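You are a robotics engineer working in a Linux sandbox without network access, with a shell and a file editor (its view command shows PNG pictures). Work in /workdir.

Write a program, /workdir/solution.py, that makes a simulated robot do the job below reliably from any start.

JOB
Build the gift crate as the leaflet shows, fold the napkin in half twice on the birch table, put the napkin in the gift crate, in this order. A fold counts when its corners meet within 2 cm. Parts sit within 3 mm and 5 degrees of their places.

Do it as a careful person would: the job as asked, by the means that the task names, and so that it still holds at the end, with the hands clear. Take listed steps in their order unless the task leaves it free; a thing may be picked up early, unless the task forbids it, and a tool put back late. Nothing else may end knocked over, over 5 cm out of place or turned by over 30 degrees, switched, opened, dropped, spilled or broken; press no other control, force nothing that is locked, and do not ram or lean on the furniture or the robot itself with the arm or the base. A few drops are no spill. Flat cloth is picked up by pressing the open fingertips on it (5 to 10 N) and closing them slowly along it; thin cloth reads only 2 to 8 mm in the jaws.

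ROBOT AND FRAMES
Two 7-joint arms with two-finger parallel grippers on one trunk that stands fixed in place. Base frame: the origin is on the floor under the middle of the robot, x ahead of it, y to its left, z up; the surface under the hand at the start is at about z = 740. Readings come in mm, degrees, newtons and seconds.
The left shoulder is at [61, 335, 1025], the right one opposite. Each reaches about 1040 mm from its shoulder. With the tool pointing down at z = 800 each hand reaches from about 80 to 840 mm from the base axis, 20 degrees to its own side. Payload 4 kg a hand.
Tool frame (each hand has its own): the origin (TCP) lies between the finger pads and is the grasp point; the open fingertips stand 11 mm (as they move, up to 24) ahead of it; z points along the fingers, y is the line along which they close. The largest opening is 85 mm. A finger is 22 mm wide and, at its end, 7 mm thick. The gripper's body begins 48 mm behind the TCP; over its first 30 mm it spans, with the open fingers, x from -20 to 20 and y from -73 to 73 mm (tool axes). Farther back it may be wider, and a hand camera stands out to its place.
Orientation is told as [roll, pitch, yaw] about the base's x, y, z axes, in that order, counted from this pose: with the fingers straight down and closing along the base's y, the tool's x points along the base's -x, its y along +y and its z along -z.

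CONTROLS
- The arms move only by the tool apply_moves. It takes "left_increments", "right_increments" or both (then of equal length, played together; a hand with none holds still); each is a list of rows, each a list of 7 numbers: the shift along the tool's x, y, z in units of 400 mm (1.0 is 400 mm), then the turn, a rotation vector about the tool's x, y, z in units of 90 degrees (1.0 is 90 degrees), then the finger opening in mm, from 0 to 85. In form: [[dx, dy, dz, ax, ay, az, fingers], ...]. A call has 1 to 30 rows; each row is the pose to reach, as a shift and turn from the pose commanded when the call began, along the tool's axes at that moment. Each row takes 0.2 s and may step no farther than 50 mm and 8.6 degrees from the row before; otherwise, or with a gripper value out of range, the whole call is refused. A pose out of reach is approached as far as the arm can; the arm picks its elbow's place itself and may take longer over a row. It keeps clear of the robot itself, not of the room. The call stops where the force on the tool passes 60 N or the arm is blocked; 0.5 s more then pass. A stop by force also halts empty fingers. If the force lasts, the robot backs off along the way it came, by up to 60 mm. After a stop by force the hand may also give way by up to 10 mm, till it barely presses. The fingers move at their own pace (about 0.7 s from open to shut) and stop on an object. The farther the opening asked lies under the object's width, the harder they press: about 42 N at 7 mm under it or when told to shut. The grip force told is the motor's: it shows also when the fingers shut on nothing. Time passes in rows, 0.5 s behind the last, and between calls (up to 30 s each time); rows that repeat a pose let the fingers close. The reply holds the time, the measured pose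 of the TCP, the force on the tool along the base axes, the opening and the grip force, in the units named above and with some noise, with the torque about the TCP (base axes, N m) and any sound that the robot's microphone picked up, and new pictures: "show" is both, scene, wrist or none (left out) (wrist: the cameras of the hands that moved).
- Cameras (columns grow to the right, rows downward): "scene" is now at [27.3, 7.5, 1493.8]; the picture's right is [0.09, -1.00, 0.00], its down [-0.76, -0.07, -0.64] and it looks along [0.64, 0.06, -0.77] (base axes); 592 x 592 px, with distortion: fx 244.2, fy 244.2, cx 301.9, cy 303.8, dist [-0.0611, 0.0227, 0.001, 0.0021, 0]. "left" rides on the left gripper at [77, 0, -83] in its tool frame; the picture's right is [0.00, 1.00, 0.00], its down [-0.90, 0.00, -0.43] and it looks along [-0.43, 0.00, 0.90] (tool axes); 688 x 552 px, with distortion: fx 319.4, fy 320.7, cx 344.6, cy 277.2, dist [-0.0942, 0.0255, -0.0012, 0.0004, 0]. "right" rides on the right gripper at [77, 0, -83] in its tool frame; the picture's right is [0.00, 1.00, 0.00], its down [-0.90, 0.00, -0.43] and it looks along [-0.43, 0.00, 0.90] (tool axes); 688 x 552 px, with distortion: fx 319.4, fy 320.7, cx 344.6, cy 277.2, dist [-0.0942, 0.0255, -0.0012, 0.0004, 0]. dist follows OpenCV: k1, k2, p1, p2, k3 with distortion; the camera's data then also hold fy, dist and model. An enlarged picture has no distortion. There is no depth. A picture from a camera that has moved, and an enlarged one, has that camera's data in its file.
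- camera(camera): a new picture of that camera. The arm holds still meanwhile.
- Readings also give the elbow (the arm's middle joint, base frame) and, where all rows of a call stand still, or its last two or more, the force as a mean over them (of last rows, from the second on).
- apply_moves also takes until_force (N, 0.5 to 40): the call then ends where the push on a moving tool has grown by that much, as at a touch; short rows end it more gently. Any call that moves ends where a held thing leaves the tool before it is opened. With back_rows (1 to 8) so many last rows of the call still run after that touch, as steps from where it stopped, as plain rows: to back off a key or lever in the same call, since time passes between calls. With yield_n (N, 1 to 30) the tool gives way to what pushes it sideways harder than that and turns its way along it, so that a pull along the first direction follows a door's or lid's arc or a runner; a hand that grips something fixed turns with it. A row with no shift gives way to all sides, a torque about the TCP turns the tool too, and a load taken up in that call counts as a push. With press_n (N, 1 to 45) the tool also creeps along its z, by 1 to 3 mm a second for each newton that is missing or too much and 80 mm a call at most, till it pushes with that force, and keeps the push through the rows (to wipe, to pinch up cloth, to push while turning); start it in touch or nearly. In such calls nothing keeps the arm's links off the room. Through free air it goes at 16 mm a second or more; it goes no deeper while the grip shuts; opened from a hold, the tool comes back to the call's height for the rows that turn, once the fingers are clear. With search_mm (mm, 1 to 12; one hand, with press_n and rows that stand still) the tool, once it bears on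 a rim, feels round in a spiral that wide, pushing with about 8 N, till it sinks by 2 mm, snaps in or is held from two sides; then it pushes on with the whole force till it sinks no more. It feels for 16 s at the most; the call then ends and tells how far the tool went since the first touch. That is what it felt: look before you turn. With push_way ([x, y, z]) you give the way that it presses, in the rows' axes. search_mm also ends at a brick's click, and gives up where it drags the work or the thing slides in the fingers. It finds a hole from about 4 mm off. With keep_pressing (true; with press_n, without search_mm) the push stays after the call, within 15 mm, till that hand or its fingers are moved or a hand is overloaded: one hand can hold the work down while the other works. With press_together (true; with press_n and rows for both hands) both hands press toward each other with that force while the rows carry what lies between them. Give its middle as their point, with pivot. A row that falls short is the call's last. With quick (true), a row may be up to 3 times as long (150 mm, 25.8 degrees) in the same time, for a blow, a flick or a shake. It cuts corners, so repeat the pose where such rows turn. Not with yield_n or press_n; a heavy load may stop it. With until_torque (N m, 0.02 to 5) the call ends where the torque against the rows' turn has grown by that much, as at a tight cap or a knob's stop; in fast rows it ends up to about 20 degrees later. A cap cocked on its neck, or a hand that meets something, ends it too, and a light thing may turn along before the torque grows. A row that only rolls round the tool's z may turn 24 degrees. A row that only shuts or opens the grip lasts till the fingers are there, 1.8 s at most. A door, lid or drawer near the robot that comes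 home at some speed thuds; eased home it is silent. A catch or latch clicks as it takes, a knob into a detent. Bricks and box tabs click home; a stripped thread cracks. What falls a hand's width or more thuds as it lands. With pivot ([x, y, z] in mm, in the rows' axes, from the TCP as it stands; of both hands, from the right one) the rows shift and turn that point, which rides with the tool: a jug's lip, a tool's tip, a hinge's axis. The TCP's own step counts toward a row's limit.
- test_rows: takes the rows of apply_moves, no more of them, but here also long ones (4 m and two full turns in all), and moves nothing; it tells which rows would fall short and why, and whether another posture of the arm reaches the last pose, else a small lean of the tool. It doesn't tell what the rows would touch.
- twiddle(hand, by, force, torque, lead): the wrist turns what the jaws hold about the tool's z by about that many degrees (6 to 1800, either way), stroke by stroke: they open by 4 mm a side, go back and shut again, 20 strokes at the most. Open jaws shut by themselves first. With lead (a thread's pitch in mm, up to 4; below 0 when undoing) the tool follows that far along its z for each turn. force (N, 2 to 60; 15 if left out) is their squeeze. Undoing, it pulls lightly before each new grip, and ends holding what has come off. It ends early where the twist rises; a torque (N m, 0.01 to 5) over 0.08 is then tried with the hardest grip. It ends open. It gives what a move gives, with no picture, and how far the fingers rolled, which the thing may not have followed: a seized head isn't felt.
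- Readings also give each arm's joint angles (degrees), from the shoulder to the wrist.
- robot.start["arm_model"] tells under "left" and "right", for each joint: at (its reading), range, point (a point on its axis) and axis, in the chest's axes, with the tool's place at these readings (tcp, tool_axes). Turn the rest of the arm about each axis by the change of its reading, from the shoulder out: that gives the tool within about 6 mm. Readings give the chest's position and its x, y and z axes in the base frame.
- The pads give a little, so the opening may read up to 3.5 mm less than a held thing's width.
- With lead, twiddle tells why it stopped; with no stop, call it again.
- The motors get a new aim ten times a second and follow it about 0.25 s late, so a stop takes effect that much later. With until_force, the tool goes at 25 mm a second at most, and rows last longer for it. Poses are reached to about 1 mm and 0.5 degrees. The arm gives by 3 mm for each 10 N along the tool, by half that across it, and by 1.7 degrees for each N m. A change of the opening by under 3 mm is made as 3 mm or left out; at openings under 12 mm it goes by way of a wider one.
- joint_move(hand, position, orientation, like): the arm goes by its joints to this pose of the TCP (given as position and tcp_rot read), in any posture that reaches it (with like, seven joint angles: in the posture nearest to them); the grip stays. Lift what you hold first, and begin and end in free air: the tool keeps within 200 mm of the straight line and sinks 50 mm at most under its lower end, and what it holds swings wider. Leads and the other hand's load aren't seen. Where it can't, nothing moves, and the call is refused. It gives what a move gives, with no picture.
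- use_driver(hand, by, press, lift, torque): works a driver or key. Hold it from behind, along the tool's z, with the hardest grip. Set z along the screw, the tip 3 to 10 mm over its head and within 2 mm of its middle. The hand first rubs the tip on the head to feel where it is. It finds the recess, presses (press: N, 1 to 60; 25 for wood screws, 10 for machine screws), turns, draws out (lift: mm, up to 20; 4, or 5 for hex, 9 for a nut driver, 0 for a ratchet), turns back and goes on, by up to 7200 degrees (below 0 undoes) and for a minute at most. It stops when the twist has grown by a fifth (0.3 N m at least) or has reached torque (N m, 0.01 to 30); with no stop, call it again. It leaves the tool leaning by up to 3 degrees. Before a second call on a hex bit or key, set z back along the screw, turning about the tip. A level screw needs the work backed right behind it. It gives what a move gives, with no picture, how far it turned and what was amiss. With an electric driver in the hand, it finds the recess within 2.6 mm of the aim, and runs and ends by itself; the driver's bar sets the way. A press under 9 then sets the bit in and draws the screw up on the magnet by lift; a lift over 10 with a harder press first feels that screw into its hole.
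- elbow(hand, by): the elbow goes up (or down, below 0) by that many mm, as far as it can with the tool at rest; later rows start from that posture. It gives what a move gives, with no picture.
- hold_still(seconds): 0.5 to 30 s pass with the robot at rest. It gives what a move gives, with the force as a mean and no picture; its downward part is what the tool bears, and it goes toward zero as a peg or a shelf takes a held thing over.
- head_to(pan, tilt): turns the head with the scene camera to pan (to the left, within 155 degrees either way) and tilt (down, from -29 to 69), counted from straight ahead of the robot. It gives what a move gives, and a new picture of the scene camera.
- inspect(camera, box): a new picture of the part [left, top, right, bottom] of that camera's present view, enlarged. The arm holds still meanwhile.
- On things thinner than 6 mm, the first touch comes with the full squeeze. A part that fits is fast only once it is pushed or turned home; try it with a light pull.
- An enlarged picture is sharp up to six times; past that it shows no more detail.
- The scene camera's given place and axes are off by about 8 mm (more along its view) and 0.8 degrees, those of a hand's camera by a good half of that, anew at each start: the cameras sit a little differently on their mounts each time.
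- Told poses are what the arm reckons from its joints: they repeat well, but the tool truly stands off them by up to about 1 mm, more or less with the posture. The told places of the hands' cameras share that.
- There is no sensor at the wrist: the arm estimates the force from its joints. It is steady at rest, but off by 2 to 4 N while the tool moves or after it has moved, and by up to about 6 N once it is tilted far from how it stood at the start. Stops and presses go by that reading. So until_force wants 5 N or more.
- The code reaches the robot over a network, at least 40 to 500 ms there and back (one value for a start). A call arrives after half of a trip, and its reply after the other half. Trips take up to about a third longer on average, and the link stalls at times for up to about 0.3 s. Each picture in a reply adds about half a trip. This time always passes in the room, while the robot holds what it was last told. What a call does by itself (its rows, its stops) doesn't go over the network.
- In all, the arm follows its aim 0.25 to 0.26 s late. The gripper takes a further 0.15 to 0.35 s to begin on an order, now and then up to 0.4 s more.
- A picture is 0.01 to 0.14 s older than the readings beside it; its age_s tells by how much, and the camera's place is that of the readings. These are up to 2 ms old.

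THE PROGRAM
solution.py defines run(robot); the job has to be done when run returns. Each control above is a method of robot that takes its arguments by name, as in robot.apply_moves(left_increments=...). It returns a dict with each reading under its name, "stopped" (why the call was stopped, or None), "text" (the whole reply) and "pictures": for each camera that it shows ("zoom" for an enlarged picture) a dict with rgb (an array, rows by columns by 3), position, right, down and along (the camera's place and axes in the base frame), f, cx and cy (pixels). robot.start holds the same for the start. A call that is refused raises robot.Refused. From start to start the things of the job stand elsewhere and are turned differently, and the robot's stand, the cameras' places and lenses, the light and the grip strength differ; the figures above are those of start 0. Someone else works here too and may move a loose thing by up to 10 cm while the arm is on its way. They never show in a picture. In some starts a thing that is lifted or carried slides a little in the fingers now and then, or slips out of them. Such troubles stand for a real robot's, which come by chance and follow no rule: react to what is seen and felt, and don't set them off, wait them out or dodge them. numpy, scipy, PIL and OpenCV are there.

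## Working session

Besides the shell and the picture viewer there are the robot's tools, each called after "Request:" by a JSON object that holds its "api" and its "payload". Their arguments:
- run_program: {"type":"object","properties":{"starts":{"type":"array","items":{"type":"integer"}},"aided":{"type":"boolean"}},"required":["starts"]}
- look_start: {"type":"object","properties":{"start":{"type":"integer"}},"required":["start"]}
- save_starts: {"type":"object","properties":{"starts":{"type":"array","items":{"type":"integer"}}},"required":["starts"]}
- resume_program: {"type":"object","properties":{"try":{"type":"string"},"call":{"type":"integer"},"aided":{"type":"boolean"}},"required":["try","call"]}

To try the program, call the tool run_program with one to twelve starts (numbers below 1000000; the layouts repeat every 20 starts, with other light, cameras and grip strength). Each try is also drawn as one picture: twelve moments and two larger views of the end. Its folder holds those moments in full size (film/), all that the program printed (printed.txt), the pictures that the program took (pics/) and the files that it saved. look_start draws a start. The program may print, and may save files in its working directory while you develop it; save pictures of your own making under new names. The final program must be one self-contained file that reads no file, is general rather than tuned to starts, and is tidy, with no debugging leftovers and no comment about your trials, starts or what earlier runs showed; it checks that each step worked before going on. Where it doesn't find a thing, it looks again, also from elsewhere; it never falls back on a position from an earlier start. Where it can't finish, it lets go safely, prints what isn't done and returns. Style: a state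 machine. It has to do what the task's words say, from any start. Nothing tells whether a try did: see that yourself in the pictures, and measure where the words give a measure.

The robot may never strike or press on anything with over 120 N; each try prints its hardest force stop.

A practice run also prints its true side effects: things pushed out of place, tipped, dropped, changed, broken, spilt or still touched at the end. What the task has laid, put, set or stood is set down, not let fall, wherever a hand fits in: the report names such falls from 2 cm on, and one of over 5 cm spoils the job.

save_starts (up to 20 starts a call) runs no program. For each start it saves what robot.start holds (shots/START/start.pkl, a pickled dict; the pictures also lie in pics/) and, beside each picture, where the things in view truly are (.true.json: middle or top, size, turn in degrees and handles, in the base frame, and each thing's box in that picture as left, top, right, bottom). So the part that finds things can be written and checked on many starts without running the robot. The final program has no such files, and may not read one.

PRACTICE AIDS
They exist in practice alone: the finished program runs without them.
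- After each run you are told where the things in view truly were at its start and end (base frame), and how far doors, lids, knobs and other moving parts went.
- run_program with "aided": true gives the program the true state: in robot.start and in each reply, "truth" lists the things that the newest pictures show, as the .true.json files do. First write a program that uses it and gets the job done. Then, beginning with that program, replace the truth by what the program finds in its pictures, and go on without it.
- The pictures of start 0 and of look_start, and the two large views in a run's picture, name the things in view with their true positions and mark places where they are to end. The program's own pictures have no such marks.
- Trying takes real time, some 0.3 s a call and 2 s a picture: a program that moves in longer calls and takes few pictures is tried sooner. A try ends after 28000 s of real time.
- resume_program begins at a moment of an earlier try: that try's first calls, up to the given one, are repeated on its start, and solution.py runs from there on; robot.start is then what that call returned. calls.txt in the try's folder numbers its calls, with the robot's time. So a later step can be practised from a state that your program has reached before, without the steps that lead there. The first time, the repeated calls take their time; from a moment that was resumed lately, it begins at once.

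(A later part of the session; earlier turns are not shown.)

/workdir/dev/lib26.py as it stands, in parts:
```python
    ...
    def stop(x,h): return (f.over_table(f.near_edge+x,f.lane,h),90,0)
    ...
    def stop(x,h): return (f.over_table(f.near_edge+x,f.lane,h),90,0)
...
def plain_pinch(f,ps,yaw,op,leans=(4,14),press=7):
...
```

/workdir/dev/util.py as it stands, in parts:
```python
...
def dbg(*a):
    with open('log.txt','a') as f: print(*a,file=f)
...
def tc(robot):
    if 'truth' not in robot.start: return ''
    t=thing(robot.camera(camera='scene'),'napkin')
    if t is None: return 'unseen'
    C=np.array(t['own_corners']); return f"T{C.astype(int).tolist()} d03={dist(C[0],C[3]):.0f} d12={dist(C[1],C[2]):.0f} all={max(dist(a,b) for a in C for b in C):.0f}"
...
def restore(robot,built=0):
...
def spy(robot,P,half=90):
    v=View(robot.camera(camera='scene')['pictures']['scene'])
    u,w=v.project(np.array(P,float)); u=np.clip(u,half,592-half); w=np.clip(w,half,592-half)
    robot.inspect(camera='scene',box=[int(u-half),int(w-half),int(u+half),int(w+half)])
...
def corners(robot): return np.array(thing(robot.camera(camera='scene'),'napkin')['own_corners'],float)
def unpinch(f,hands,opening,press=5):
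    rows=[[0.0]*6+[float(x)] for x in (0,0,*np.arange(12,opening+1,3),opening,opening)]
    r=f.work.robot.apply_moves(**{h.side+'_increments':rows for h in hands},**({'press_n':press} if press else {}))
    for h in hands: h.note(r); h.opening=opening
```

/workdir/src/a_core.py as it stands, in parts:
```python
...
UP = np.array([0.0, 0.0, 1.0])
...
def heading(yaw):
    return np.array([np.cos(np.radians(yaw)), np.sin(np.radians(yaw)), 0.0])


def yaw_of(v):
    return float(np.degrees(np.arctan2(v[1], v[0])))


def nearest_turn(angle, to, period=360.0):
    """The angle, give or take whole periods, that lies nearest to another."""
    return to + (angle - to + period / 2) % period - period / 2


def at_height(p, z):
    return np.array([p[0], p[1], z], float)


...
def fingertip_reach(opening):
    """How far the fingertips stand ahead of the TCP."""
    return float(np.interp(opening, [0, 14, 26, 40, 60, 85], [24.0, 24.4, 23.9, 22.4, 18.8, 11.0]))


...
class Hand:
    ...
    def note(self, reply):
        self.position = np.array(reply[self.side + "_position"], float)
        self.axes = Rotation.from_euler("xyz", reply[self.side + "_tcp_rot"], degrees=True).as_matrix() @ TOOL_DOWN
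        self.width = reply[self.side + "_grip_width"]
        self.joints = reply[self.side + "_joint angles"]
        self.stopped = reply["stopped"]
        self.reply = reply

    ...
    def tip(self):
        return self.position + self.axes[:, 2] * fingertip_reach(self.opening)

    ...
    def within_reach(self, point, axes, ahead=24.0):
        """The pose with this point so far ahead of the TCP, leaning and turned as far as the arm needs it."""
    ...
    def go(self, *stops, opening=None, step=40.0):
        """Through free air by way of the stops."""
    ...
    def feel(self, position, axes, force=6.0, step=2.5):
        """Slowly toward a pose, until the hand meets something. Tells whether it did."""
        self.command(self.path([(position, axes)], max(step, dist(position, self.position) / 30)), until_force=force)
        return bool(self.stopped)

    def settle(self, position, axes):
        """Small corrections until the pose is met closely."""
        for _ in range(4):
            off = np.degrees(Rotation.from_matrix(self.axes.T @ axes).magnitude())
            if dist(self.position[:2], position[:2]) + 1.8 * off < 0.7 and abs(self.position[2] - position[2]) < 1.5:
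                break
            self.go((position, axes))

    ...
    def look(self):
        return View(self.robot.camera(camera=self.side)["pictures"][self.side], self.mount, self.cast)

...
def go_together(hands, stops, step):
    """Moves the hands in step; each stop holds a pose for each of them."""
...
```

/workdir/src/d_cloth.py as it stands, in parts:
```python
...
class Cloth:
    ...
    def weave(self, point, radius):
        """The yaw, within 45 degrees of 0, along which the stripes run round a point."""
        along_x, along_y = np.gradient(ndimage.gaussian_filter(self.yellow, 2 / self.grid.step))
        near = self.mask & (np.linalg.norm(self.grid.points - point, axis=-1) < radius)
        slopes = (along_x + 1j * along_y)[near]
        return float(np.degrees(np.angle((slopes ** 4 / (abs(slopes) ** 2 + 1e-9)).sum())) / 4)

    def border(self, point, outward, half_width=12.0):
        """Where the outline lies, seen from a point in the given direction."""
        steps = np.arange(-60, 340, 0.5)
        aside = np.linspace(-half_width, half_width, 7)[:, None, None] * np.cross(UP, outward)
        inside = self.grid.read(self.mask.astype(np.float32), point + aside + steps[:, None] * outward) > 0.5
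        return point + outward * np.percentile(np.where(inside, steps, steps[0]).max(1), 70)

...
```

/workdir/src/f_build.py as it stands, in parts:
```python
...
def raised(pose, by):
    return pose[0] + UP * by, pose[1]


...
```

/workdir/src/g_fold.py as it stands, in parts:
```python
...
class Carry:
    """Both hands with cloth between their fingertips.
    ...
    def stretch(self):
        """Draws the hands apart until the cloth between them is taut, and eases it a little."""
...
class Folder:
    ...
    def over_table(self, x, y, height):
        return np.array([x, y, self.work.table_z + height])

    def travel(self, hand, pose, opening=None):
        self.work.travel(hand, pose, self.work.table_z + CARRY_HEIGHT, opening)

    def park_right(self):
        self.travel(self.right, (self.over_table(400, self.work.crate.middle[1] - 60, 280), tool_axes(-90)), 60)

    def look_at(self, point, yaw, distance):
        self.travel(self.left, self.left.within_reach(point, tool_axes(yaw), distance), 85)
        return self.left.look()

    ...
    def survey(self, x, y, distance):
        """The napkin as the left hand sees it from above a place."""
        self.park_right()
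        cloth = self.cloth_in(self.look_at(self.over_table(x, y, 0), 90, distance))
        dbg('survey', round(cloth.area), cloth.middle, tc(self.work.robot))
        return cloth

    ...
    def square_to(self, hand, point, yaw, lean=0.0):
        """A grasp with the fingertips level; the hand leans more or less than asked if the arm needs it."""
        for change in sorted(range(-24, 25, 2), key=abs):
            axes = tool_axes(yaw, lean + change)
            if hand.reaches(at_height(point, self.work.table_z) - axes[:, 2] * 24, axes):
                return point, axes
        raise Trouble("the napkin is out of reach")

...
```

```bash
cd /workdir; cat src/f_build.py; cat dev/lg dev/rl; ls runs | tail -12; ls runs/050_start114
```

```text
# ---------------------------------------------------------------- building the crate

SLAT_OPENING = 26.0     # the open fingers fit between two slats in a row
GRIP_DEPTH = 7.5        # how far the fingertips reach down a slat's sides
GRIP_OFFSET = 18.0      # from the slat's middle toward the camera, which then sees a hole
CARRY_HEIGHT = 112.0    # of the TCP over the table: a held slat passes over the pegs

# Where the right hand looks for things from, as (x, y, height over the table); the first two mostly show all.
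STATIONS = [(450, -380, 320), (430, -100, 320), (380, -560, 320), (620, -430, 330), (330, -200, 320), (420, 120, 320)]


def planned_hold(colour, offset, lean):
    """A slat in the tool's frame, gripped off its middle and with the hand leaning along it."""
    along, down = turn([0, 1, 0], lean)[:, [0, 2]].T
    middle = fingertip_reach(SLAT_WIDTH) * UP + down * (11 * abs(along[2]) - GRIP_DEPTH) - along * offset
    return Slat(colour, [middle + along * HOLE_SPAN / 2 * end for end in (-1, 1)])


def pose_for(slat, hold):
    """The tool's pose at which a slat held that way lies at the given place."""
    axes = slat.axes() @ hold.axes(-UP).T
    return slat.middle - axes @ hold.middle, axes


def raised(pose, by):
    return pose[0] + UP * by, pose[1]


class Builder:
    """The states that build the crate with the right hand. Each returns the state that follows."""

    def __init__(self, work, then):
        self.work, self.hand, self.then = work, work.right, then
        self.step = 0           # slats in place
        self.loose = []         # slats seen lying about
        self.vacated = []       # level places from which slats were taken
        self.blocked = []       # points beside which the fingers did not get down
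        self.slat = self.hold = self.grasp = self.place = None
        self.misses = 0

    @property
    def colour(self):
        return LEAFLET[self.step][0]

    def built(self):
        return [self.work.crate.place_of(step) for step in range(self.step)]

    def travel(self, pose, opening=None):
        balls = HAND_BALLS
        if self.hold:
            balls = np.vstack([balls, np.column_stack([np.linspace(*self.hold.holes, 7), np.full(7, 16.0)])])
        self.work.travel(self.hand, pose, self.work.table_z + CARRY_HEIGHT, opening, balls)

    def look_from(self, station):
        x, y, height = station
        self.travel((np.array([x, y, self.work.table_z + height], float), tool_axes(-90)), 85)
        return self.hand.look()

    def note_slats(self, view):
        """Adds the slats in a view to those known; of two sightings the more complete one is kept."""
        grid = Grid((150, -750), (900, 350), self.work.table_z + 15, 2.5)
        for slat in find_slats(view, grid, self.built()):
            twins = [k for k in self.loose if k.colour == slat.colour and abs(k.along @ slat.along) > 0.98
                     and k.gap_to(slat.middle) < 10]
            if not twins or dist(*slat.holes) > dist(*twins[0].holes) + 8:
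                self.loose = [k for k in self.loose if k not in twins] + [slat]

    def get_to_know(self):
        """Finds the slats, sets the hand's camera right by their holes, and finds the leaflet."""
        work, views = self.work, []
        self.loose = []
        for station in STATIONS:
            views.append(self.look_from(station))
            self.note_slats(views[-1])
            if len(views) >= 2 and len(self.loose) >= 6:
                stand, fit = find_stand(views, work.table_z)
                if fit > 0.5:
                    break
        else:
            raise Trouble("the slats or the leaflet were not found")
        work.stand, self.hand.cast = stand, colour_cast(views[1], stand)
        middle = np.median([slat.middle for slat in self.loose], 0)
        for yaw, lean, shift in ((-90, 20, (20, 40, 125)), (-130, -22, (30, 0, 175)), (-180, 0, (0, 0, 145)),
                                 (-20, 0, (0, 0, 165)), (-90, 0, (20, 20, 145))):
            self.travel((middle + shift, tool_axes(yaw, lean)))
            views.append(self.hand.look())
        mount, holes = calibrate(views[-5:], self.loose)
        dbg('mount', mount, len(holes), np.median(holes[:, 2]), 'stand', work.stand.corner, fit, self.hand.cast)
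        if len(holes) < 8:
            return self.get_to_know
        self.hand.mount = mount
        work.table_z = float(np.median(holes[:, 2])) - SLAT_HEIGHT - BOARD_HEIGHT
        self.loose = []
        for view in views[:-5]:
            view.set_mount(mount)
            view.cast = self.hand.cast
            self.note_slats(view)
        work.stand, _ = find_stand(views[:-5], work.table_z)
        work.locate_crate(self.hand, 0, views[1:2])
        return self.choose_slat

    def survey(self):
        """Looks for the loose slats anew."""
        self.hold, self.loose, self.blocked = None, [], []
        self.work.locate_crate(self.hand, self.step)
        for station in STATIONS:
            self.note_slats(self.look_from(station))
            if len(self.loose) >= len(LEAFLET) - self.step and any(k.colour == self.colour for k in self.loose):
                break
        if not any(slat.colour == self.colour for slat in self.loose):
            raise Trouble(f"no loose {self.colour} slat was found")
        return self.choose_slat

    def best_grasp(self, slat, room=None):
        """The cheapest way to take a slat, as (cost, slat with its second hole on the camera's side, hold).

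        room tells how much free room lies round points at the slat's level.
        """
        best = (np.inf, None, None)
        for way, offset, lean in itertools.product((slat, slat.reversed()),
                                                   (GRIP_OFFSET, 32, 0, -35, 60, -70, 85, -90, 110, -110),
                                                   (0, 12, -12, 20, -20, 28, -28, -36)):
            hold = planned_hold(slat.colour, offset, lean)
            position, axes = pose_for(way, hold)
            cost = abs(offset - GRIP_OFFSET) / 40 + abs(lean) / 10 + 4 * (not self.fit_to_place(hold))
            cost += abs(self.hand.wrist_yaw(axes) + 110) / 200
            cost += sum(8 * max(0.0, 1 - dist(way.points(offset)[:2], spot[:2]) / 130) for spot in self.blocked)
            if cost >= best[0] or not self.hand.reaches(position, axes):
                continue
            cost += max(0.0, 14 - self.work.stand.gap_to_hand(position, axes)) * 1.5
            if self.work.crate.covers(position + axes @ [77, 0, -83], 35) and lean > 12:
                cost += 6
            if room:
                fingers = way.points(offset + np.array([-11, 0, 11])[:, None], [-20, -13, 13, 20])
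                cost += max(0.0, 3 - room(fingers).min()) * 3
            if cost < best[0]:
                best = (cost, way, hold)
        return best

    @staticmethod
    def fit_to_place(hold):
        """Whether a slat held this way can be measured and threaded onto the pegs."""
        return 5 < -hold.middle[0] < 55 and abs(hold.along[2]) < 0.16 and hold.middle[2] < 26

    def choose_slat(self):
        """Chooses the easiest slat of the colour that the leaflet asks for next."""
        fitting = [slat for slat in self.loose if slat.colour == self.colour]
        if not fitting:
            return self.survey
        middle = np.median([slat.middle for slat in self.loose], 0)
        plans = [(self.best_grasp(slat), slat) for slat in fitting]
        (cost, way, _), chosen = min(plans, key=lambda plan: plan[0][0] + dist(plan[1].middle, middle) / 200)
        if way is None:
            raise Trouble("a slat lies out of reach")
        self.loose.remove(chosen)
        self.slat = way
        return self.inspect_slat

    def look_at_slat(self, aside, height):
        """A picture from above the slat, as low as the arm and the leaflet allow, and the slat in it."""
        axes = tool_axes(yaw_of(self.slat.along) + 180)
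        shifts = [aside, -aside, aside / 2, -aside / 2, 0.0]
        for z, shift in itertools.product(self.slat.middle[2] + height + np.arange(0, 200, 20), shifts):
            position = at_height(self.slat.points(0.0, shift * np.sign(self.slat.axes()[0, 1] + 1e-6)), z)
            if self.hand.reaches(position, axes) and self.work.stand.gap_to_hand(position, axes) > 18:
                break
        self.travel((position, axes), 80)
        view = self.hand.look()
        grid = Grid(self.slat.middle - 190, self.slat.middle + 190, self.slat.middle[2], 1.5)
        near = [slat for slat in find_slats(view, grid, self.built(), [self.colour])
                if self.slat.gap_to(slat.holes).mean() < 20]
        seen = min(near, key=lambda slat: self.slat.gap_to(slat.holes).mean(), default=None)
        if seen and dist(seen.middle, self.slat.middle) > 10:
            self.slat, self.blocked = seen if seen.along @ self.slat.along > 0 else seen.reversed(), []
        return view, seen

    def inspect_slat(self):
        """Measures the chosen slat from two sides and plans the grasp."""
        tries = self.work.visits["inspect_slat"]
        sightings = [self.look_at_slat(55 * (-1) ** tries, 145), self.look_at_slat(0, 100 + 10 * tries)]
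        slat = all(rough for _, rough in sightings) and measure_slat(sightings)
        if not slat:
            dbg('not measured', [r and r.holes for _, r in sightings])
            return self.survey
        view = sightings[1][0]
        grid = Grid(slat.middle - 150, slat.middle + 150, slat.middle[2], 1.0)
        taken = np.maximum(paint(view, grid.points, "purple"), paint(view, grid.points, "orange")) > 0.5
        taken = ndimage.binary_opening(taken & (slat.gap_to(grid.points) > 2.5), iterations=2)
        taken[0, 0] = True
        room = ndimage.distance_transform_edt(~taken)
        cost, self.slat, self.grasp = self.best_grasp(slat, lambda points: grid.read(room, points))
        if self.slat is None:
            raise Trouble("a slat lies out of reach")
        dbg('slat', self.colour, self.slat.holes.ravel(), 'cost', cost, 'hold', self.grasp.middle, self.grasp.along)
        return self.take_slat

    def take_slat(self):
        hand, pose = self.hand, pose_for(self.slat, self.grasp)
        self.travel(raised(pose, 45), SLAT_OPENING)
        hand.go(raised(pose, 16), step=20)
        hand.settle(*raised(pose, 16))
        hand.feel(*pose)
        dbg('down', pose[0], st(hand))
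        if hand.position[2] > pose[0][2] + 3.5:
            self.blocked.append(hand.position + hand.axes[:, 2] * fingertip_reach(SLAT_OPENING))
            hand.go(raised(pose, 45))
            return self.inspect_slat
        hand.grip(0)
        dbg('grip', st(hand))
        if not 7 < hand.width < SLAT_WIDTH + 2.5:
            hand.grip(SLAT_OPENING)
            hand.go(raised(pose, 45))
            return self.survey
        if abs(self.slat.along[2]) < 0.01 and not self.work.crate.covers(self.slat.holes).any():
            self.vacated.append(self.slat)
        self.hold, self.blocked = self.grasp, []
        hand.go(raised(pose, 25), step=12)
        return self.aim_slat if self.fit_to_place(self.hold) else self.regrip_slat

    def check_hold(self, view):
        """Measures how the slat lies in the fingers. Tells whether it is fit to be threaded."""
        if self.hand.width < 7:
            raise Interrupted("the slat has left the fingers")
        self.hold, whole = see_held_slat(view, self.hand.pose, self.hold) or (self.hold, False)
        dbg('held', self.hold.middle, self.hold.along * 100, whole)
        return whole and self.fit_to_place(self.hold)

    def regrip_slat(self):
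        """Sets the slat down where another has lain, to take it again in the usual way."""
        hand = self.hand
        if abs(self.hold.along[2]) < 0.16:
            self.check_hold(hand.look())
        spots = [way for spot in self.vacated for way in (spot, spot.reversed())
                 if all(other.gap_to(np.linspace(*spot.holes, 20)).min() > 14 for other in self.loose)
                 and hand.reaches(*pose_for(way, self.hold))
                 and self.work.stand.gap_to_hand(*pose_for(way, self.hold)) > 14]
        if not spots:
            raise Trouble("there is no place to set a slat down")
        spot = min(spots, key=lambda way: self.best_grasp(way)[0] + dist(pose_for(way, self.hold)[1], hand.axes) / 5)
        pose = pose_for(spot, self.hold)
        self.travel(raised(pose, 45))
        hand.go(raised(pose, 14), step=20)
        hand.feel(*raised(pose, -4))
        dbg('set down', pose[0], st(hand))
        hand.grip(SLAT_OPENING)
        self.hold = None
        hand.go(raised(pose, 45), step=20)
        self.vacated = [other for other in self.vacated if dist(other.middle, spot.middle) > 1]
        self.slat = self.best_grasp(spot)[1]
        return self.inspect_slat

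    def aim_slat(self):
        """Measures the slat and the pegs in one picture, from over the crate's middle."""
        work, hand = self.work, self.hand
        side = work.crate.place_of(self.step)
        way = min((side, side.reversed()), key=lambda way: abs(hand.wrist_yaw(pose_for(way, self.hold)[1]) + 135))
        over_middle = Slat(self.colour, way.holes - way.middle + at_height(work.crate.middle, work.table_z + 98))
        position, axes = pose_for(over_middle, planned_hold(self.colour, 0, 0))
        self.travel((position + axes[:, 0] * GRIP_OFFSET, axes))
        view = hand.look()
        if not self.check_hold(view):
            return self.regrip_slat
        near = [k for k, peg in enumerate(work.crate.pegs()) if (peg - work.crate.middle) @ way.along > 0]
        if not work.measure_crate(hand, view, work.crate, self.step, 4, near):
            work.locate_crate(hand, self.step)
            if dist(work.crate.place_of(self.step).holes, side.holes) > 6:
                return self.aim_slat
        self.place = work.crate.place_of(self.step)
        if self.place.along @ way.along < 0:
            self.place = self.place.reversed()
        return self.thread_slat

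    def thread_slat(self):
        """Lowers the slat until the pegs' tips stand in its holes, and checks that they do."""
        hand, crate = self.hand, self.work.crate
        position, axes = pose_for(self.place, self.hold)
        if self.misses > 1:
            position = position + heading(110 * self.misses) * 1.5
        on_tips = crate.middle[2] + PEG_HEIGHT + SLAT_HEIGHT - self.place.middle[2]
        above = raised((position, axes), on_tips + 6)
        hand.go((at_height(position, max(hand.position[2], above[0][2])), axes), above, step=25)
        hand.settle(*above)
        dbg('hover', hand.position - above[0], np.degrees(Rotation.from_matrix(axes @ hand.axes.T).as_rotvec()))
        before = self.hold
        hand.feel(*raised((position, axes), on_tips - 11))
        dbg('thread', hand.position - position, on_tips, st(hand))
        view = hand.look()
        fit_to_go_on = self.check_hold(view)
        height = hand.position[2] - position[2]
        peg = at_height(self.place.holes[1], crate.middle[2])
        in_hole = peg_in_hole(view, peg, self.place.middle[2] + height)
        dbg('in hole', in_hole)
        if fit_to_go_on and height < on_tips - 6 and abs(self.hold.along[2] - before.along[2]) < 0.045 and in_hole > 0.1:
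            return self.seat_slat
        self.misses += 1
        hand.go(raised((position, axes), on_tips + 25), step=10)
        return self.aim_slat

    def seat_slat(self):
        """Lowers the slat along the pegs until it rests, and lets go."""
        hand = self.hand
        seat = at_height(hand.position, pose_for(self.place, self.hold)[0][2])
        for _ in range(3):
            hand.feel(seat - UP * 2, hand.axes, 7, 3.5)
            dbg('seat', hand.position - seat, st(hand))
            if hand.position[2] < seat[2] + 2.5:
                break
        hand.grip(SLAT_OPENING)
        self.hold = None
        hand.go(raised(hand.pose, 20), step=10)
        return self.check_slat

    def check_slat(self):
        """Looks at the crate from above: every slat so far has to sit in its place."""
        work = self.work
        view = work.locate_crate(self.hand, self.step + 1)
        if not slat_sits(view, work.crate.place_of(self.step)):
            dbg('does not sit')
            return self.survey
        self.step, self.misses = self.step + 1, 0
        work.note_progress(f"{self.step} of {len(LEAFLET)} slats are in place")
        return self.choose_slat if self.step < len(LEAFLET) else self.then

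    def recover(self):
        """After a stopped move: carries on with the slat if it is still held, else looks round."""
        self.hand.rise(self.hand.position[2] + 30)
        if self.hold and self.hand.width > 7:
            return self.aim_slat if self.fit_to_place(self.hold) else self.regrip_slat
        return self.survey if self.work.crate else self.get_to_know
cd /workdir; for d in runs/$(printf %03d $1)_*; do echo "#### $d"; grep -vE "^(pegs|mount|cast|crate|slat|held|down|grip|hover|thread|in hole|seat|find crate|== [1-9] |- (choose|inspect|take|aim|thread|seat|check)_slat${2:+|$2})" $d/log.txt | sed 's/array//g; s/  */ /g; s/\. /.0/g; s/, /,/g' | cut -c1-230; tail -3 $d/printed.txt; done
cd /workdir; for r in "$@"; do for d in runs/$(printf %03d $r)_*; do echo "## $d"; tail -n +5 $d/log.txt | sed 's/array//g; s/  */ /g; s/\.0\b//g; s/, /,/g; s/\. *\([],]\)/\1/g; s/[()]//g' | cut -c1-200; tail -3 $d/printed.txt; done; done
039_start114
040_start101
041_start114
042_start114
043_start114
044_start114
045_start114
046_start114
047_start114
048_start114
049_start114
050_start114
calls.txt
film
film.png
log.txt
pics
printed.txt
solution.py
```

```bash
cd /workdir; cat >> dev/lib26.py <<'F'
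def ufold(f,op=41,cen=27,insets=(22,20),press=0):
    robot=f.work.robot; C=corners(robot); i=np.argsort(C[:,1])
    cloth=f.survey(f.near_edge + 170, f.lane - 30, 270)
    yaw=cloth.weave(cloth.middle,200); a,s=heading(yaw),heading(yaw+90)
    e=C[i[:2]].mean(0); m=e-a*70+s*cen
    far=m+a*(70-insets[0]); near=cloth.border(m,-a)+a*insets[1]
    c=plain_pinch(f,[far,near],yaw,op)
    c.go((c.middle+UP*70+s*15,),step=10); dbg('up',tc(robot))
    p=at_height(c.middle,f.work.table_z)
    c.go((p+s*40+UP*320,),step=16); c.stretch(); c.go((c.middle,c.stop[3],0,c.span+3)); dbg('hang',tc(robot),[h.width for h in c.hands]); spy(robot,c.middle-UP*150,80)
    c.go((p-s*20+UP*305,),(p+s*20+UP*270,),(p+s*100+UP*190,),(p+s*190+UP*135,),step=14); dbg('laid',tc(robot))
    for h in c.hands: h.look()
    def T(x,h):
        t=corners(robot)[i[2:]].mean(0); return (at_height(t,f.work.table_z)-a*(insets[0]+c.span/2)+s*x+UP*h,)
    c.go(T(120,115),T(cen+30,45),step=12); dbg('near',tc(robot))
    c.go(T(cen+2,14),T(cen,5),step=6); dbg('landed',tc(robot),[h.tip.round() for h in c.hands])
    if press:
        for h in c.hands: h.feel(h.position-UP*8,h.axes,5)
    unpinch(f,c.hands,op,press); dbg('opened',tc(robot))
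    go_together(c.hands,[[h.within_reach(h.tip+UP*70,h.axes) for h in c.hands]],10)
    dbg('FOLDED',tc(robot))
    f.survey(f.near_edge+170,f.lane-90,220)
F
(cat dev/lib26.py; cat <<'F'
def run(robot):
    w,f=restore(robot); dbg(tc(robot))
    ufold(f,press=5)
F
) > dev/e27.py; bash dev/mk e27 031_start114,031_start117,031_start101
```

```text
(no output)
```

Request:
{"api": "resume_program", "payload": {"try": "044_start114", "call": 147, "aided": true}}

```text
start 114: the program ran to its end; ended at 408 s after 53 calls; force stops 0; side effects: none; picture: runs/051_start114/film.png
truly, at the start (base frame, mm): gift crate middle [502.0, -185.0, 770.0], turned -80.0 degrees; purple slat middle [348.0, -468.0, 752.0], turned -90.0 degrees; purple slat middle [384.0, -470.0, 752.0], turned -90.0 degrees; orange slat middle [561.0, -468.0, 752.0], turned -90.0 degrees; orange slat middle [597.0, -470.0, 752.0], turned -90.0 degrees; purple slat middle [419.0, -472.0, 752.0], turned -90.0 degrees; purple slat middle [455.0, -468.0, 752.0], turned -90.0 degrees; orange slat middle [733.0, -479.0, 744.0], turned -98.0 degrees; orange slat middle [668.0, -468.0, 752.0], turned -90.0 degrees; purple slat middle [490.0, -470.0, 752.0], turned -90.0 degrees; purple slat middle [526.0, -472.0, 752.0], turned -90.0 degrees; napkin middle [757.0, 267.0, 759.0], its own corners [[659.0, 336.0, 745.0], [704.0, 160.0, 756.0], [855.0, 194.0, 745.0], [815.0, 371.0, 745.0]], 30% lying open; birch table top [598.0, -50.0, 740.0], turned -90.0 degrees; gift crate top [502.0, -185.0, 751.0], turned -80.0 degrees; slat board middle [508.0, -470.0, 744.0], turned -90.0 degrees; crate leaflet middle [766.0, -105.0, 873.0], turned -91.0 degrees
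truly, at the end (base frame, mm): gift crate middle [502.0, -185.0, 770.0], turned -80.0 degrees; purple slat middle [348.0, -468.0, 752.0], turned -90.0 degrees; purple slat middle [384.0, -470.0, 752.0], turned -90.0 degrees; orange slat middle [561.0, -468.0, 752.0], turned -90.0 degrees; orange slat middle [597.0, -470.0, 752.0], turned -90.0 degrees; purple slat middle [419.0, -472.0, 752.0], turned -90.0 degrees; purple slat middle [455.0, -468.0, 752.0], turned -90.0 degrees; orange slat middle [733.0, -479.0, 744.0], turned -98.0 degrees; orange slat middle [668.0, -468.0, 752.0], turned -90.0 degrees; purple slat middle [490.0, -470.0, 752.0], turned -90.0 degrees; purple slat middle [526.0, -472.0, 752.0], turned -90.0 degrees; napkin middle [441.0, 247.0, 745.0], its own corners [[522.0, 202.0, 742.0], [512.0, 209.0, 745.0], [516.0, 206.0, 753.0], [508.0, 209.0, 741.0]], 25% lying open; birch table top [598.0, -50.0, 740.0], turned -90.0 degrees; gift crate top [502.0, -185.0, 751.0], turned -80.0 degrees; napkin tray middle [756.0, 266.0, 748.0], turned -76.0 degrees; slat board middle [508.0, -470.0, 744.0], turned -90.0 degrees
```

```bash
cd /workdir; bash dev/rl 51; ls runs/051*/pics | tr '\n' ' '; cat dev/m.py
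```

```text
## runs/051_start114
T[[530,421,743],[517,107,741],[513,101,752],[515,418,755]] d03=19 d12=13 all=321
survey 44776 [444.66 254.19 742] T[[530,421,743],[517,107,741],[513,101,752],[515,418,755]] d03=19 d12=13 all=321
touch [[493.2,130.4,742.9],[384.5,131.6,744.1]] T[[530,421,743],[518,106,741],[514,100,751],[515,418,755]] d03=19 d12=12 all=321
pinch [[494,131,743],[387,131,744]] 6.8 4 T[[528,408,743],[518,118,740],[516,115,750],[514,402,756]] d03=20 d12=11 all=293
up T[[531,398,742],[515,137,797],[515,130,803],[517,391,756]] d03=21 d12=9 all=275
taut 110.33401921306844 [3.2,2.5] [[-2.4,-1.3,-0.6],[2.6,-0.2,-1.5]]
hang T[[513,191,776],[518,179,1045],[516,169,1055],[496,204,785]] d03=23 d12=14 all=280 [3.2,2.5]
laid T[[521,198,741],[518,329,861],[516,320,870],[508,208,743]] d03=17 d12=13 all=178
near T[[521,199,741],[515,253,771],[513,244,781],[508,208,743]] d03=16 d12=14 all=62
landed T[[521,199,741],[509,218,742],[513,211,755],[508,208,740]] d03=16 d12=15 all=22 [[494,228,749],[384,232,747]]
opened T[[521,200,740],[512,212,742],[516,204,745],[509,208,740]] d03=14 d12=9 all=15
FOLDED T[[522,202,742],[512,209,745],[516,206,753],[508,209,741]] d03=16 d12=9 all=16
survey 20344 [441.91 249.16 742] T[[522,202,742],[512,209,745],[516,206,753],[508,209,741]] d03=16 d12=9 all=16
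180_scene.json 180_scene.png 181_scene.json 181_scene.png 182_scene.json 182_scene.png 183_scene.json 183_scene.png 186_left.json 186_left.png 187_scene.json 187_scene.png 201_scene.json 201_scene.png 203_scene.json 203_scene.png 205_scene.json 205_scene.png 210_scene.json 210_scene.png 211_scene.json 211_scene.png 212_zoom.json 212_zoom.png 214_scene.json 214_scene.png 215_left.json 215_left.png 216_right.json 216_right.png 217_scene.json 217_scene.png 218_scene.json 218_scene.png 220_scene.json 220_scene.png 221_scene.json 221_scene.png 222_scene.json 222_scene.png 224_scene.json 224_scene.png 228_scene.json 228_scene.png 230_scene.json 230_scene.png 233_left.json 233_left.png 234_scene.json 234_scene.png import sys
from PIL import Image, ImageDraw
def mosaic(out,files,cols=3,w=688):
    ims=[Image.open(f).convert('RGB') for f in files]
    ims=[i.resize((w,int(i.size[1]*w/i.size[0])),Image.LANCZOS) for i in ims]
    h=max(i.size[1] for i in ims); rows=(len(ims)+cols-1)//cols
    W=Image.new('RGB',(min(cols,len(ims))*w,rows*h))
    for k,(i,f) in enumerate(zip(ims,files)):
        d=ImageDraw.Draw(i); t=f.split('/'); t=(t[1] if len(t)>2 else '')+' '+t[-1]
        d.rectangle([0,0,6*len(t)+4,12],fill=0); d.text((2,0),t,fill=(255,255,0)); W.paste(i,((k%cols)*w,(k//cols)*h))
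    W.save(out)
if __name__=='__main__':
    mosaic(sys.argv[1],sys.argv[4:],int(sys.argv[2]),int(sys.argv[3]))
```

```bash
cd /workdir; P=runs/051_start114/pics; python3 dev/m.py v/a.png 2 640 $P/212_zoom.png $P/215_left.png $P/216_right.png $P/233_left.png
```

```text
(no output)
```

View /workdir/v/a.png

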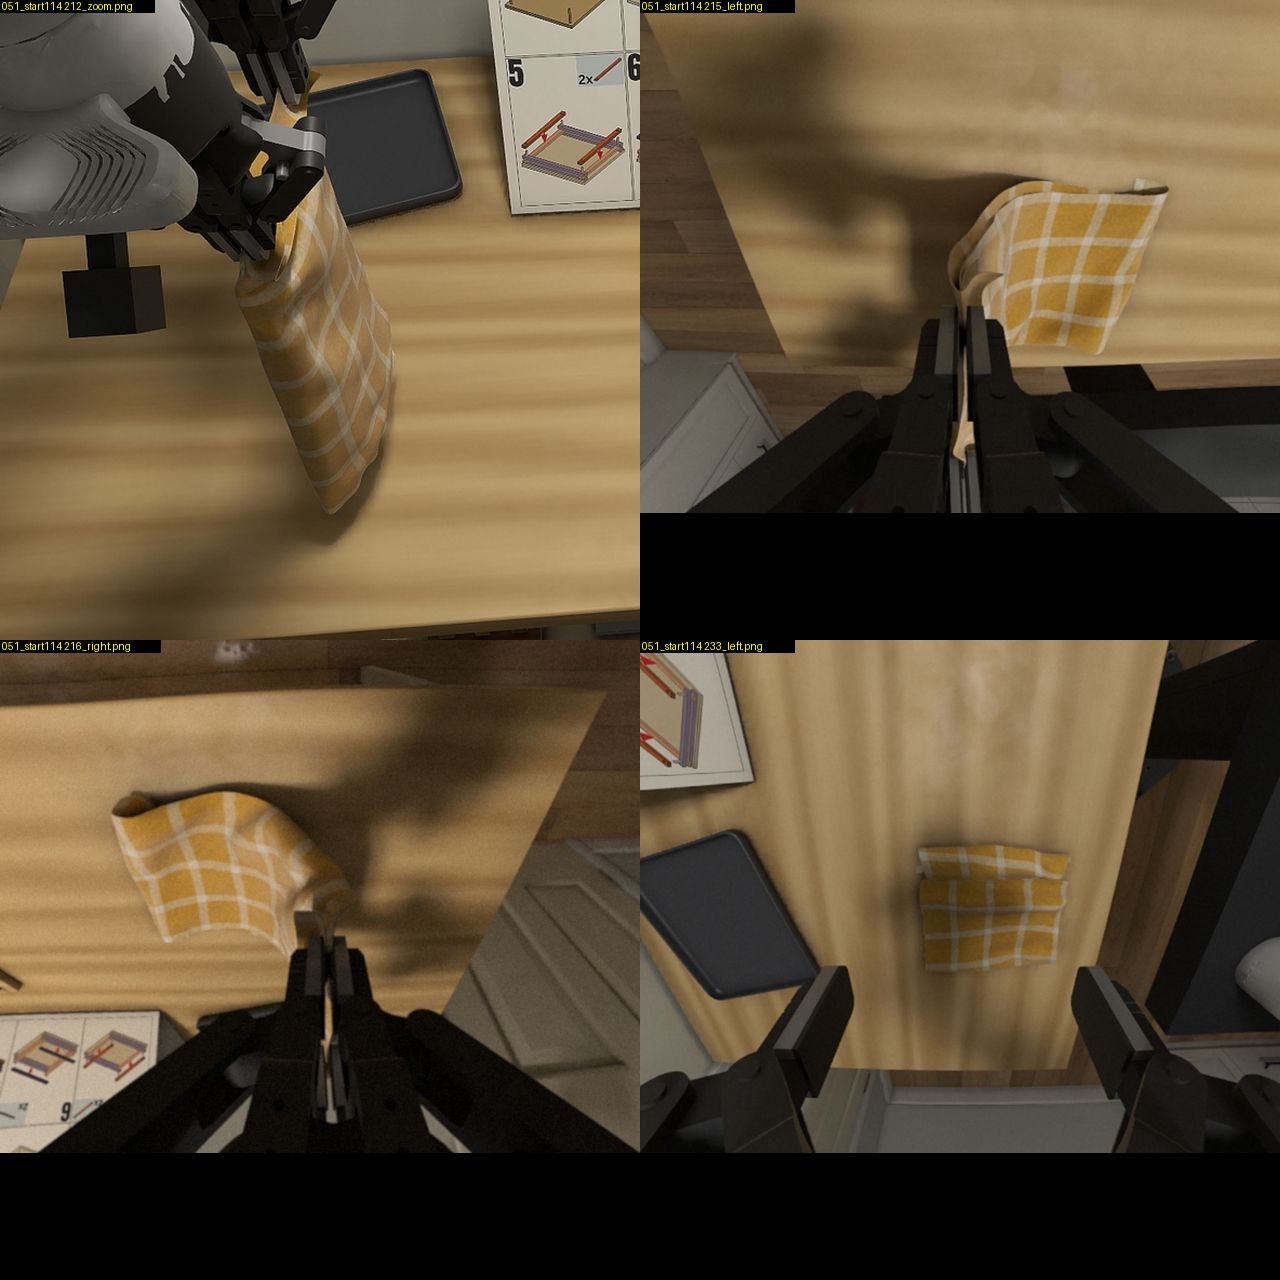

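```bash
cd /workdir; cat > dev/lib28.py <<'F'
def by(C,k): return C[np.argsort(-C[:,k])]
def hover(f,poses,opening):
    room=max(0,300-(poses[f.left][0][1]-poses[f.right][0][1]))/2
    for h,(p,ax) in poses.items():
        f.travel(h,h.within_reach(at_height(p,f.work.table_z+100)+[0,h.sign*room,0],ax,0),opening)
    go_together(list(poses),[[raised(p,60) for p in poses.values()]],25)
def plain_pinch(f,ps,yaws,op,leans=(4,14),press=7):
    L,R=f.left,f.right; robot=f.work.robot
    g={h:f.square_to(h,p,y,ln) for h,p,y,ln in zip((L,R),ps,yaws,leans)}
    poses={h:(at_height(p,f.work.table_z)-ax[:,2]*fingertip_reach(op),ax) for h,(p,ax) in g.items()}
    hover(f,poses,op); L.look(); R.look()
    go_together((L,R),[[raised(p,16) for p in poses.values()]],20)
    for h,p in poses.items(): h.settle(*raised(p,16)); h.feel(*raised(p,-8),5)
    dbg('touch',[h.tip.round(1) for h in poses],tc(robot))
    rows=[[0.0]*6+[float(x)] for x in (op,op,*np.arange(op,11,-3),0,0,0)]
    r=robot.apply_moves(**{h.side+'_increments':rows for h in poses},press_n=press)
    for h in poses: h.note(r); h.opening=0.0
    dbg('pinch',[h.tip.round() for h in poses],L.width,R.width,tc(robot))
    return Carry(L,R)
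def land(f,c,op,press=5):
    for h in c.hands: h.feel(h.position-UP*10,h.axes,5)
    unpinch(f,c.hands,op,press); dbg('opened',tc(f.work.robot))
    go_together(c.hands,[[h.within_reach(h.tip+UP*70,h.axes) for h in c.hands]],10)
def ufold1(f,op=41,cen=27,inset=18):
    robot=f.work.robot; C=corners(robot); i=np.argsort(C[:,0]); cs=by(C[i[:2]],1)
    yaw=yaw_of(cs[0]-cs[1])-90; a,s=heading(yaw),heading(yaw+90)
    c=plain_pinch(f,[cs[0]+a*cen-s*inset,cs[1]+a*cen+s*inset],(yaw+90,yaw-90),op,(0,0))
    c.go((c.middle + UP * 50,), (f.over_table(f.near_edge + 170, f.lane, 315), 90, 0, c.span - 10), step=20)
    c.stretch(); c.go((c.middle,90,0,c.span+3)); dbg('hang',tc(robot),[h.tip.round() for h in c.hands],[h.width for h in c.hands])
    def stop(x,h): return (f.over_table(f.near_edge+x,f.lane,h),90,0)
    c.go(stop(-18,315),step=22); c.go(stop(-18,200),stop(100,165),stop(240,140),stop(290,140)); dbg('wiped',tc(robot))
    for h in c.hands: h.look()
    def T(x,h):
        t=by(corners(robot)[i[2:]],1); y=yaw_of(t[0]-t[1]); return (at_height(t.mean(0),f.work.table_z)+heading(y-90)*x+UP*h,y)
    c.go(T(130,120),T(cen+30,45),step=12); dbg('near',tc(robot))
    for h in c.hands: h.look()
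    c.go(T(cen+2,14),T(cen,5),step=6); dbg('landed',tc(robot),[h.tip.round() for h in c.hands])
    land(f,c,op); dbg('FOLDED 1',tc(robot))
def ufold2(f,op=41,cen=27,insets=(20,20)):
    robot=f.work.robot; C=corners(robot); i=np.argsort(C[:,1])
    cloth=f.survey(f.near_edge + 170, f.lane - 30, 270)
    yaw=cloth.weave(cloth.middle,200); a,s=heading(yaw),heading(yaw+90)
    e=C[i[:2]].mean(0); m=e+a*70+s*cen
    near=m-a*(70-insets[1]); far=cloth.border(m,a)-a*insets[0]
    c=plain_pinch(f,[far,near],(yaw+180,yaw),op)
    c.go((c.middle+UP*70+s*15,),step=10); dbg('up',tc(robot))
    p=at_height(c.middle,f.work.table_z)
    c.go((p+s*40+UP*320,),step=16); c.stretch(); c.go((c.middle,c.stop[3],0,c.span+3)); dbg('hang',tc(robot),[h.width for h in c.hands]); spy(robot,c.middle-UP*150,80)
    c.go((p-s*20+UP*305,),(p+s*20+UP*270,),(p+s*100+UP*190,),(p+s*190+UP*135,),step=14); dbg('laid',tc(robot))
    for h in c.hands: h.look()
    def T(x,h):
        t=corners(robot)[i[2:]].mean(0); return (at_height(t,f.work.table_z)+a*(insets[1]+c.span/2)+s*x+UP*h,)
    c.go(T(120,115),T(cen+30,45),step=12); dbg('near',tc(robot))
    for h in c.hands: h.look()
    c.go(T(cen+2,14),T(cen,6),step=6); dbg('landed',tc(robot),[h.tip.round() for h in c.hands])
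    land(f,c,op); dbg('FOLDED 2',tc(robot))
def carry(f,op=41,cen=40):
    robot=f.work.robot; w=f.work; cloth=f.survey(f.near_edge + 170, f.lane - 90, 220)
    yaw=cloth.weave(cloth.middle,100); a,s=heading(yaw),heading(yaw+90)
    e=corners(robot).mean(0); m=e+a*80+s*cen
    c=plain_pinch(f,[cloth.border(m,a)-a*22,m-a*58],(yaw+180,yaw),op)
    c.go((c.middle+UP*40+s*10,),(c.middle+UP*150+s*50,),step=12); dbg('hang',tc(robot),[h.width for h in c.hands])
    cy=nearest_turn(w.crate.yaw,0,90); way=heading(cy-90)
    def stop(x,h): return (w.crate.middle+way*x+UP*h,cy)
    c.go((at_height(c.middle,w.table_z+215),),stop(-70,200),step=20); dbg('over',tc(robot))
    c.go(stop(-80,130),stop(-70,100),stop(20,25),stop(80-cen,8),step=10); dbg('down',tc(robot),w.crate.middle)
    land(f,c,op)
    dbg('IN',tc(robot))
    f.park_right(); f.look_at(w.crate.middle,0,200)
F
(cat dev/lib28.py; cat <<'F'
def run(robot):
    w,f=restore(robot); dbg(tc(robot))
    ufold1(f); ufold2(f); carry(f)
F
) > dev/e28.py; bash dev/mk e28 031_start114,031_start117,031_start101
```

```text
(no output)
```

Request:
{"api": "resume_program", "payload": {"try": "031_start114", "call": 96, "aided": true}}

```text
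start 114: the program ran to its end; ended at 485 s after 144 calls; force stops 0; side effects: none; picture: runs/052_start114/film.png
truly, at the start (base frame, mm): gift crate middle [502.0, -185.0, 770.0], turned -80.0 degrees; purple slat middle [348.0, -468.0, 752.0], turned -90.0 degrees; purple slat middle [384.0, -470.0, 752.0], turned -90.0 degrees; orange slat middle [561.0, -468.0, 752.0], turned -90.0 degrees; orange slat middle [597.0, -470.0, 752.0], turned -90.0 degrees; purple slat middle [419.0, -472.0, 752.0], turned -90.0 degrees; purple slat middle [455.0, -468.0, 752.0], turned -90.0 degrees; orange slat middle [733.0, -479.0, 744.0], turned -98.0 degrees; orange slat middle [668.0, -468.0, 752.0], turned -90.0 degrees; purple slat middle [490.0, -470.0, 752.0], turned -90.0 degrees; purple slat middle [526.0, -472.0, 752.0], turned -90.0 degrees; napkin middle [757.0, 267.0, 759.0], its own corners [[659.0, 336.0, 745.0], [704.0, 160.0, 756.0], [855.0, 194.0, 745.0], [815.0, 371.0, 745.0]], 30% lying open; birch table top [598.0, -50.0, 740.0], turned -90.0 degrees; gift crate top [502.0, -185.0, 751.0], turned -80.0 degrees; slat board middle [508.0, -470.0, 744.0], turned -90.0 degrees; crate leaflet middle [766.0, -105.0, 873.0], turned -91.0 degrees
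truly, at the end (base frame, mm): gift crate middle [502.0, -185.0, 770.0], turned -80.0 degrees; purple slat middle [348.0, -468.0, 752.0], turned -90.0 degrees; purple slat middle [384.0, -470.0, 752.0], turned -90.0 degrees; orange slat middle [561.0, -468.0, 752.0], turned -90.0 degrees; orange slat middle [597.0, -470.0, 752.0], turned -90.0 degrees; purple slat middle [419.0, -472.0, 752.0], turned -90.0 degrees; purple slat middle [455.0, -468.0, 752.0], turned -90.0 degrees; orange slat middle [733.0, -479.0, 744.0], turned -98.0 degrees; orange slat middle [668.0, -468.0, 752.0], turned -90.0 degrees; purple slat middle [490.0, -470.0, 752.0], turned -90.0 degrees; purple slat middle [526.0, -472.0, 752.0], turned -90.0 degrees; napkin middle [487.0, -202.0, 762.0], its own corners [[432.0, -146.0, 755.0], [493.0, -172.0, 763.0], [434.0, -193.0, 753.0], [367.0, -243.0, 741.0]], 22% lying open; birch table top [598.0, -50.0, 740.0], turned -90.0 degrees; gift crate top [502.0, -185.0, 751.0], turned -80.0 degrees; crate leaflet middle [766.0, -105.0, 873.0], turned -91.0 degrees; slat board middle [508.0, -470.0, 744.0], turned -90.0 degrees
```

```bash
cd /workdir; bash dev/rl 52; ls runs/052*/pics | grep -v scene | grep png | tr '\n' ' '
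```

```text
## runs/052_start114
T[[507,355,745],[516,130,742],[356,109,741],[360,430,743]] d03=165 d12=161 all=338
touch [[387,411.6,741.4],[383,127,741.5]] T[[507,355,745],[516,130,742],[356,110,741],[360,430,743]] d03=165 d12=161 all=338
pinch [[387,412,741],[383,128,741]] 2.1 2.1 T[[497,354,746],[502,130,743],[373,109,740],[375,429,741]] d03=143 d12=131 all=325
taut 291.1650232675629 [2.1,2.1] [[1.3,-3.5,0],[1.4,0.7,1]]
hang T[[505,395,780],[481,113,775],[469,97,1043],[466,416,1042]] d03=266 d12=269 all=404 [[ 472,401,1055],[ 474,112,1055]] [2.1,2.1]
wiped T[[398,420,743],[400,108,741],[588,97,869],[587,416,868]] d03=227 d12=228 all=395
near T[[392,421,743],[406,109,741],[451,105,773],[448,423,773]] d03=64 d12=55 all=323
landed T[[380,421,744],[408,116,741],[433,116,741],[407,423,743]] d03=27 d12=25 all=310 [[420,411,745],[433,122,745]]
opened T[[378,421,741],[427,114,741],[451,117,741],[394,424,741]] d03=16 d12=24 all=313
FOLDED 1 T[[379,421,742],[427,110,741],[452,114,741],[395,422,744]] d03=16 d12=25 all=316
survey 38628 [484.07 265.06 742] T[[379,421,742],[427,110,741],[452,114,741],[395,422,744]] d03=16 d12=25 all=316
touch [[542,144.9,742.8],[458.2,140.8,744.7]] T[[379,421,742],[427,111,741],[452,114,741],[395,422,744]] d03=16 d12=25 all=316
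pinch [[541,144,743],[460,141,745]] 4 10.4 T[[381,403,742],[429,127,741],[453,126,741],[396,400,745]] d03=16 d12=24 all=286
up T[[381,397,742],[465,102,741],[450,146,792],[396,394,745]] d03=16 d12=69 all=307
taut 99.44632198894833 [3.6,9.7] [[-2.1,-1.1,0.2],[1.1,-0.7,0.9]]
hang T[[558,179,741],[522,175,948],[450,185,1047],[390,203,801]] d03=180 d12=123 all=325 [3.6,9.7]
laid T[[569,123,742],[499,305,768],[441,337,861],[386,208,743]] d03=202 d12=114 all=276
near T[[566,118,741],[543,305,742],[493,217,768],[384,229,744]] d03=213 d12=104 all=213
landed T[[571,116,741],[536,303,744],[486,202,741],[383,230,744]] d03=220 d12=113 all=220 [[592,205,748],[494,203,746]]
opened T[[572,116,741],[536,305,742],[487,187,741],[384,237,742]] d03=224 d12=128 all=224
FOLDED 2 T[[571,116,741],[535,305,742],[492,179,741],[382,238,744]] d03=225 d12=133 all=225
survey 29452 [519.04 256.67 742] T[[571,116,741],[535,305,742],[492,179,741],[382,238,744]] d03=225 d12=133 all=225
touch [[590.2,268.8,743.2],[508.5,253.2,743.7]] T[[571,116,741],[534,306,743],[492,179,741],[382,240,744]] d03=226 d12=134 all=226
pinch [[590,269,743],[512,254,744]] 2.1 2.5 T[[545,126,741],[536,292,748],[495,192,743],[394,230,741]] d03=183 d12=108 all=183
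hang T[[486,287,760],[525,342,876],[475,283,823],[443,249,808]] d03=75 d12=94 all=141 [2.1,2.1]
over T[[433,-146,821],[475,-84,937],[423,-145,890],[395,-178,876]] d03=74 d12=93 all=138
down T[[433,-159,759],[494,-195,772],[434,-212,752],[359,-238,741]] d03=110 d12=65 all=145 [ 502. -185. 751]
opened T[[435,-146,759],[495,-180,767],[432,-198,752],[367,-242,741]] d03=119 d12=67 all=145
IN T[[432,-146,755],[493,-172,763],[434,-193,753],[367,-243,741]] d03=118 d12=63 all=146
129_left.png 130_right.png 155_left.png 156_right.png 161_left.png 162_right.png 176_left.png 182_left.png 183_right.png 207_zoom.png 210_left.png 211_right.png 216_left.png 217_right.png 231_left.png 239_left.png 240_right.png 269_left.png 
```

```bash
cd /workdir; P=runs/052_start114/pics; python3 dev/m.py v/a.png 3 560 $P/155_left.png $P/156_right.png $P/161_left.png $P/162_right.png $P/176_left.png $P/183_right.png
```

```text
(no output)
```

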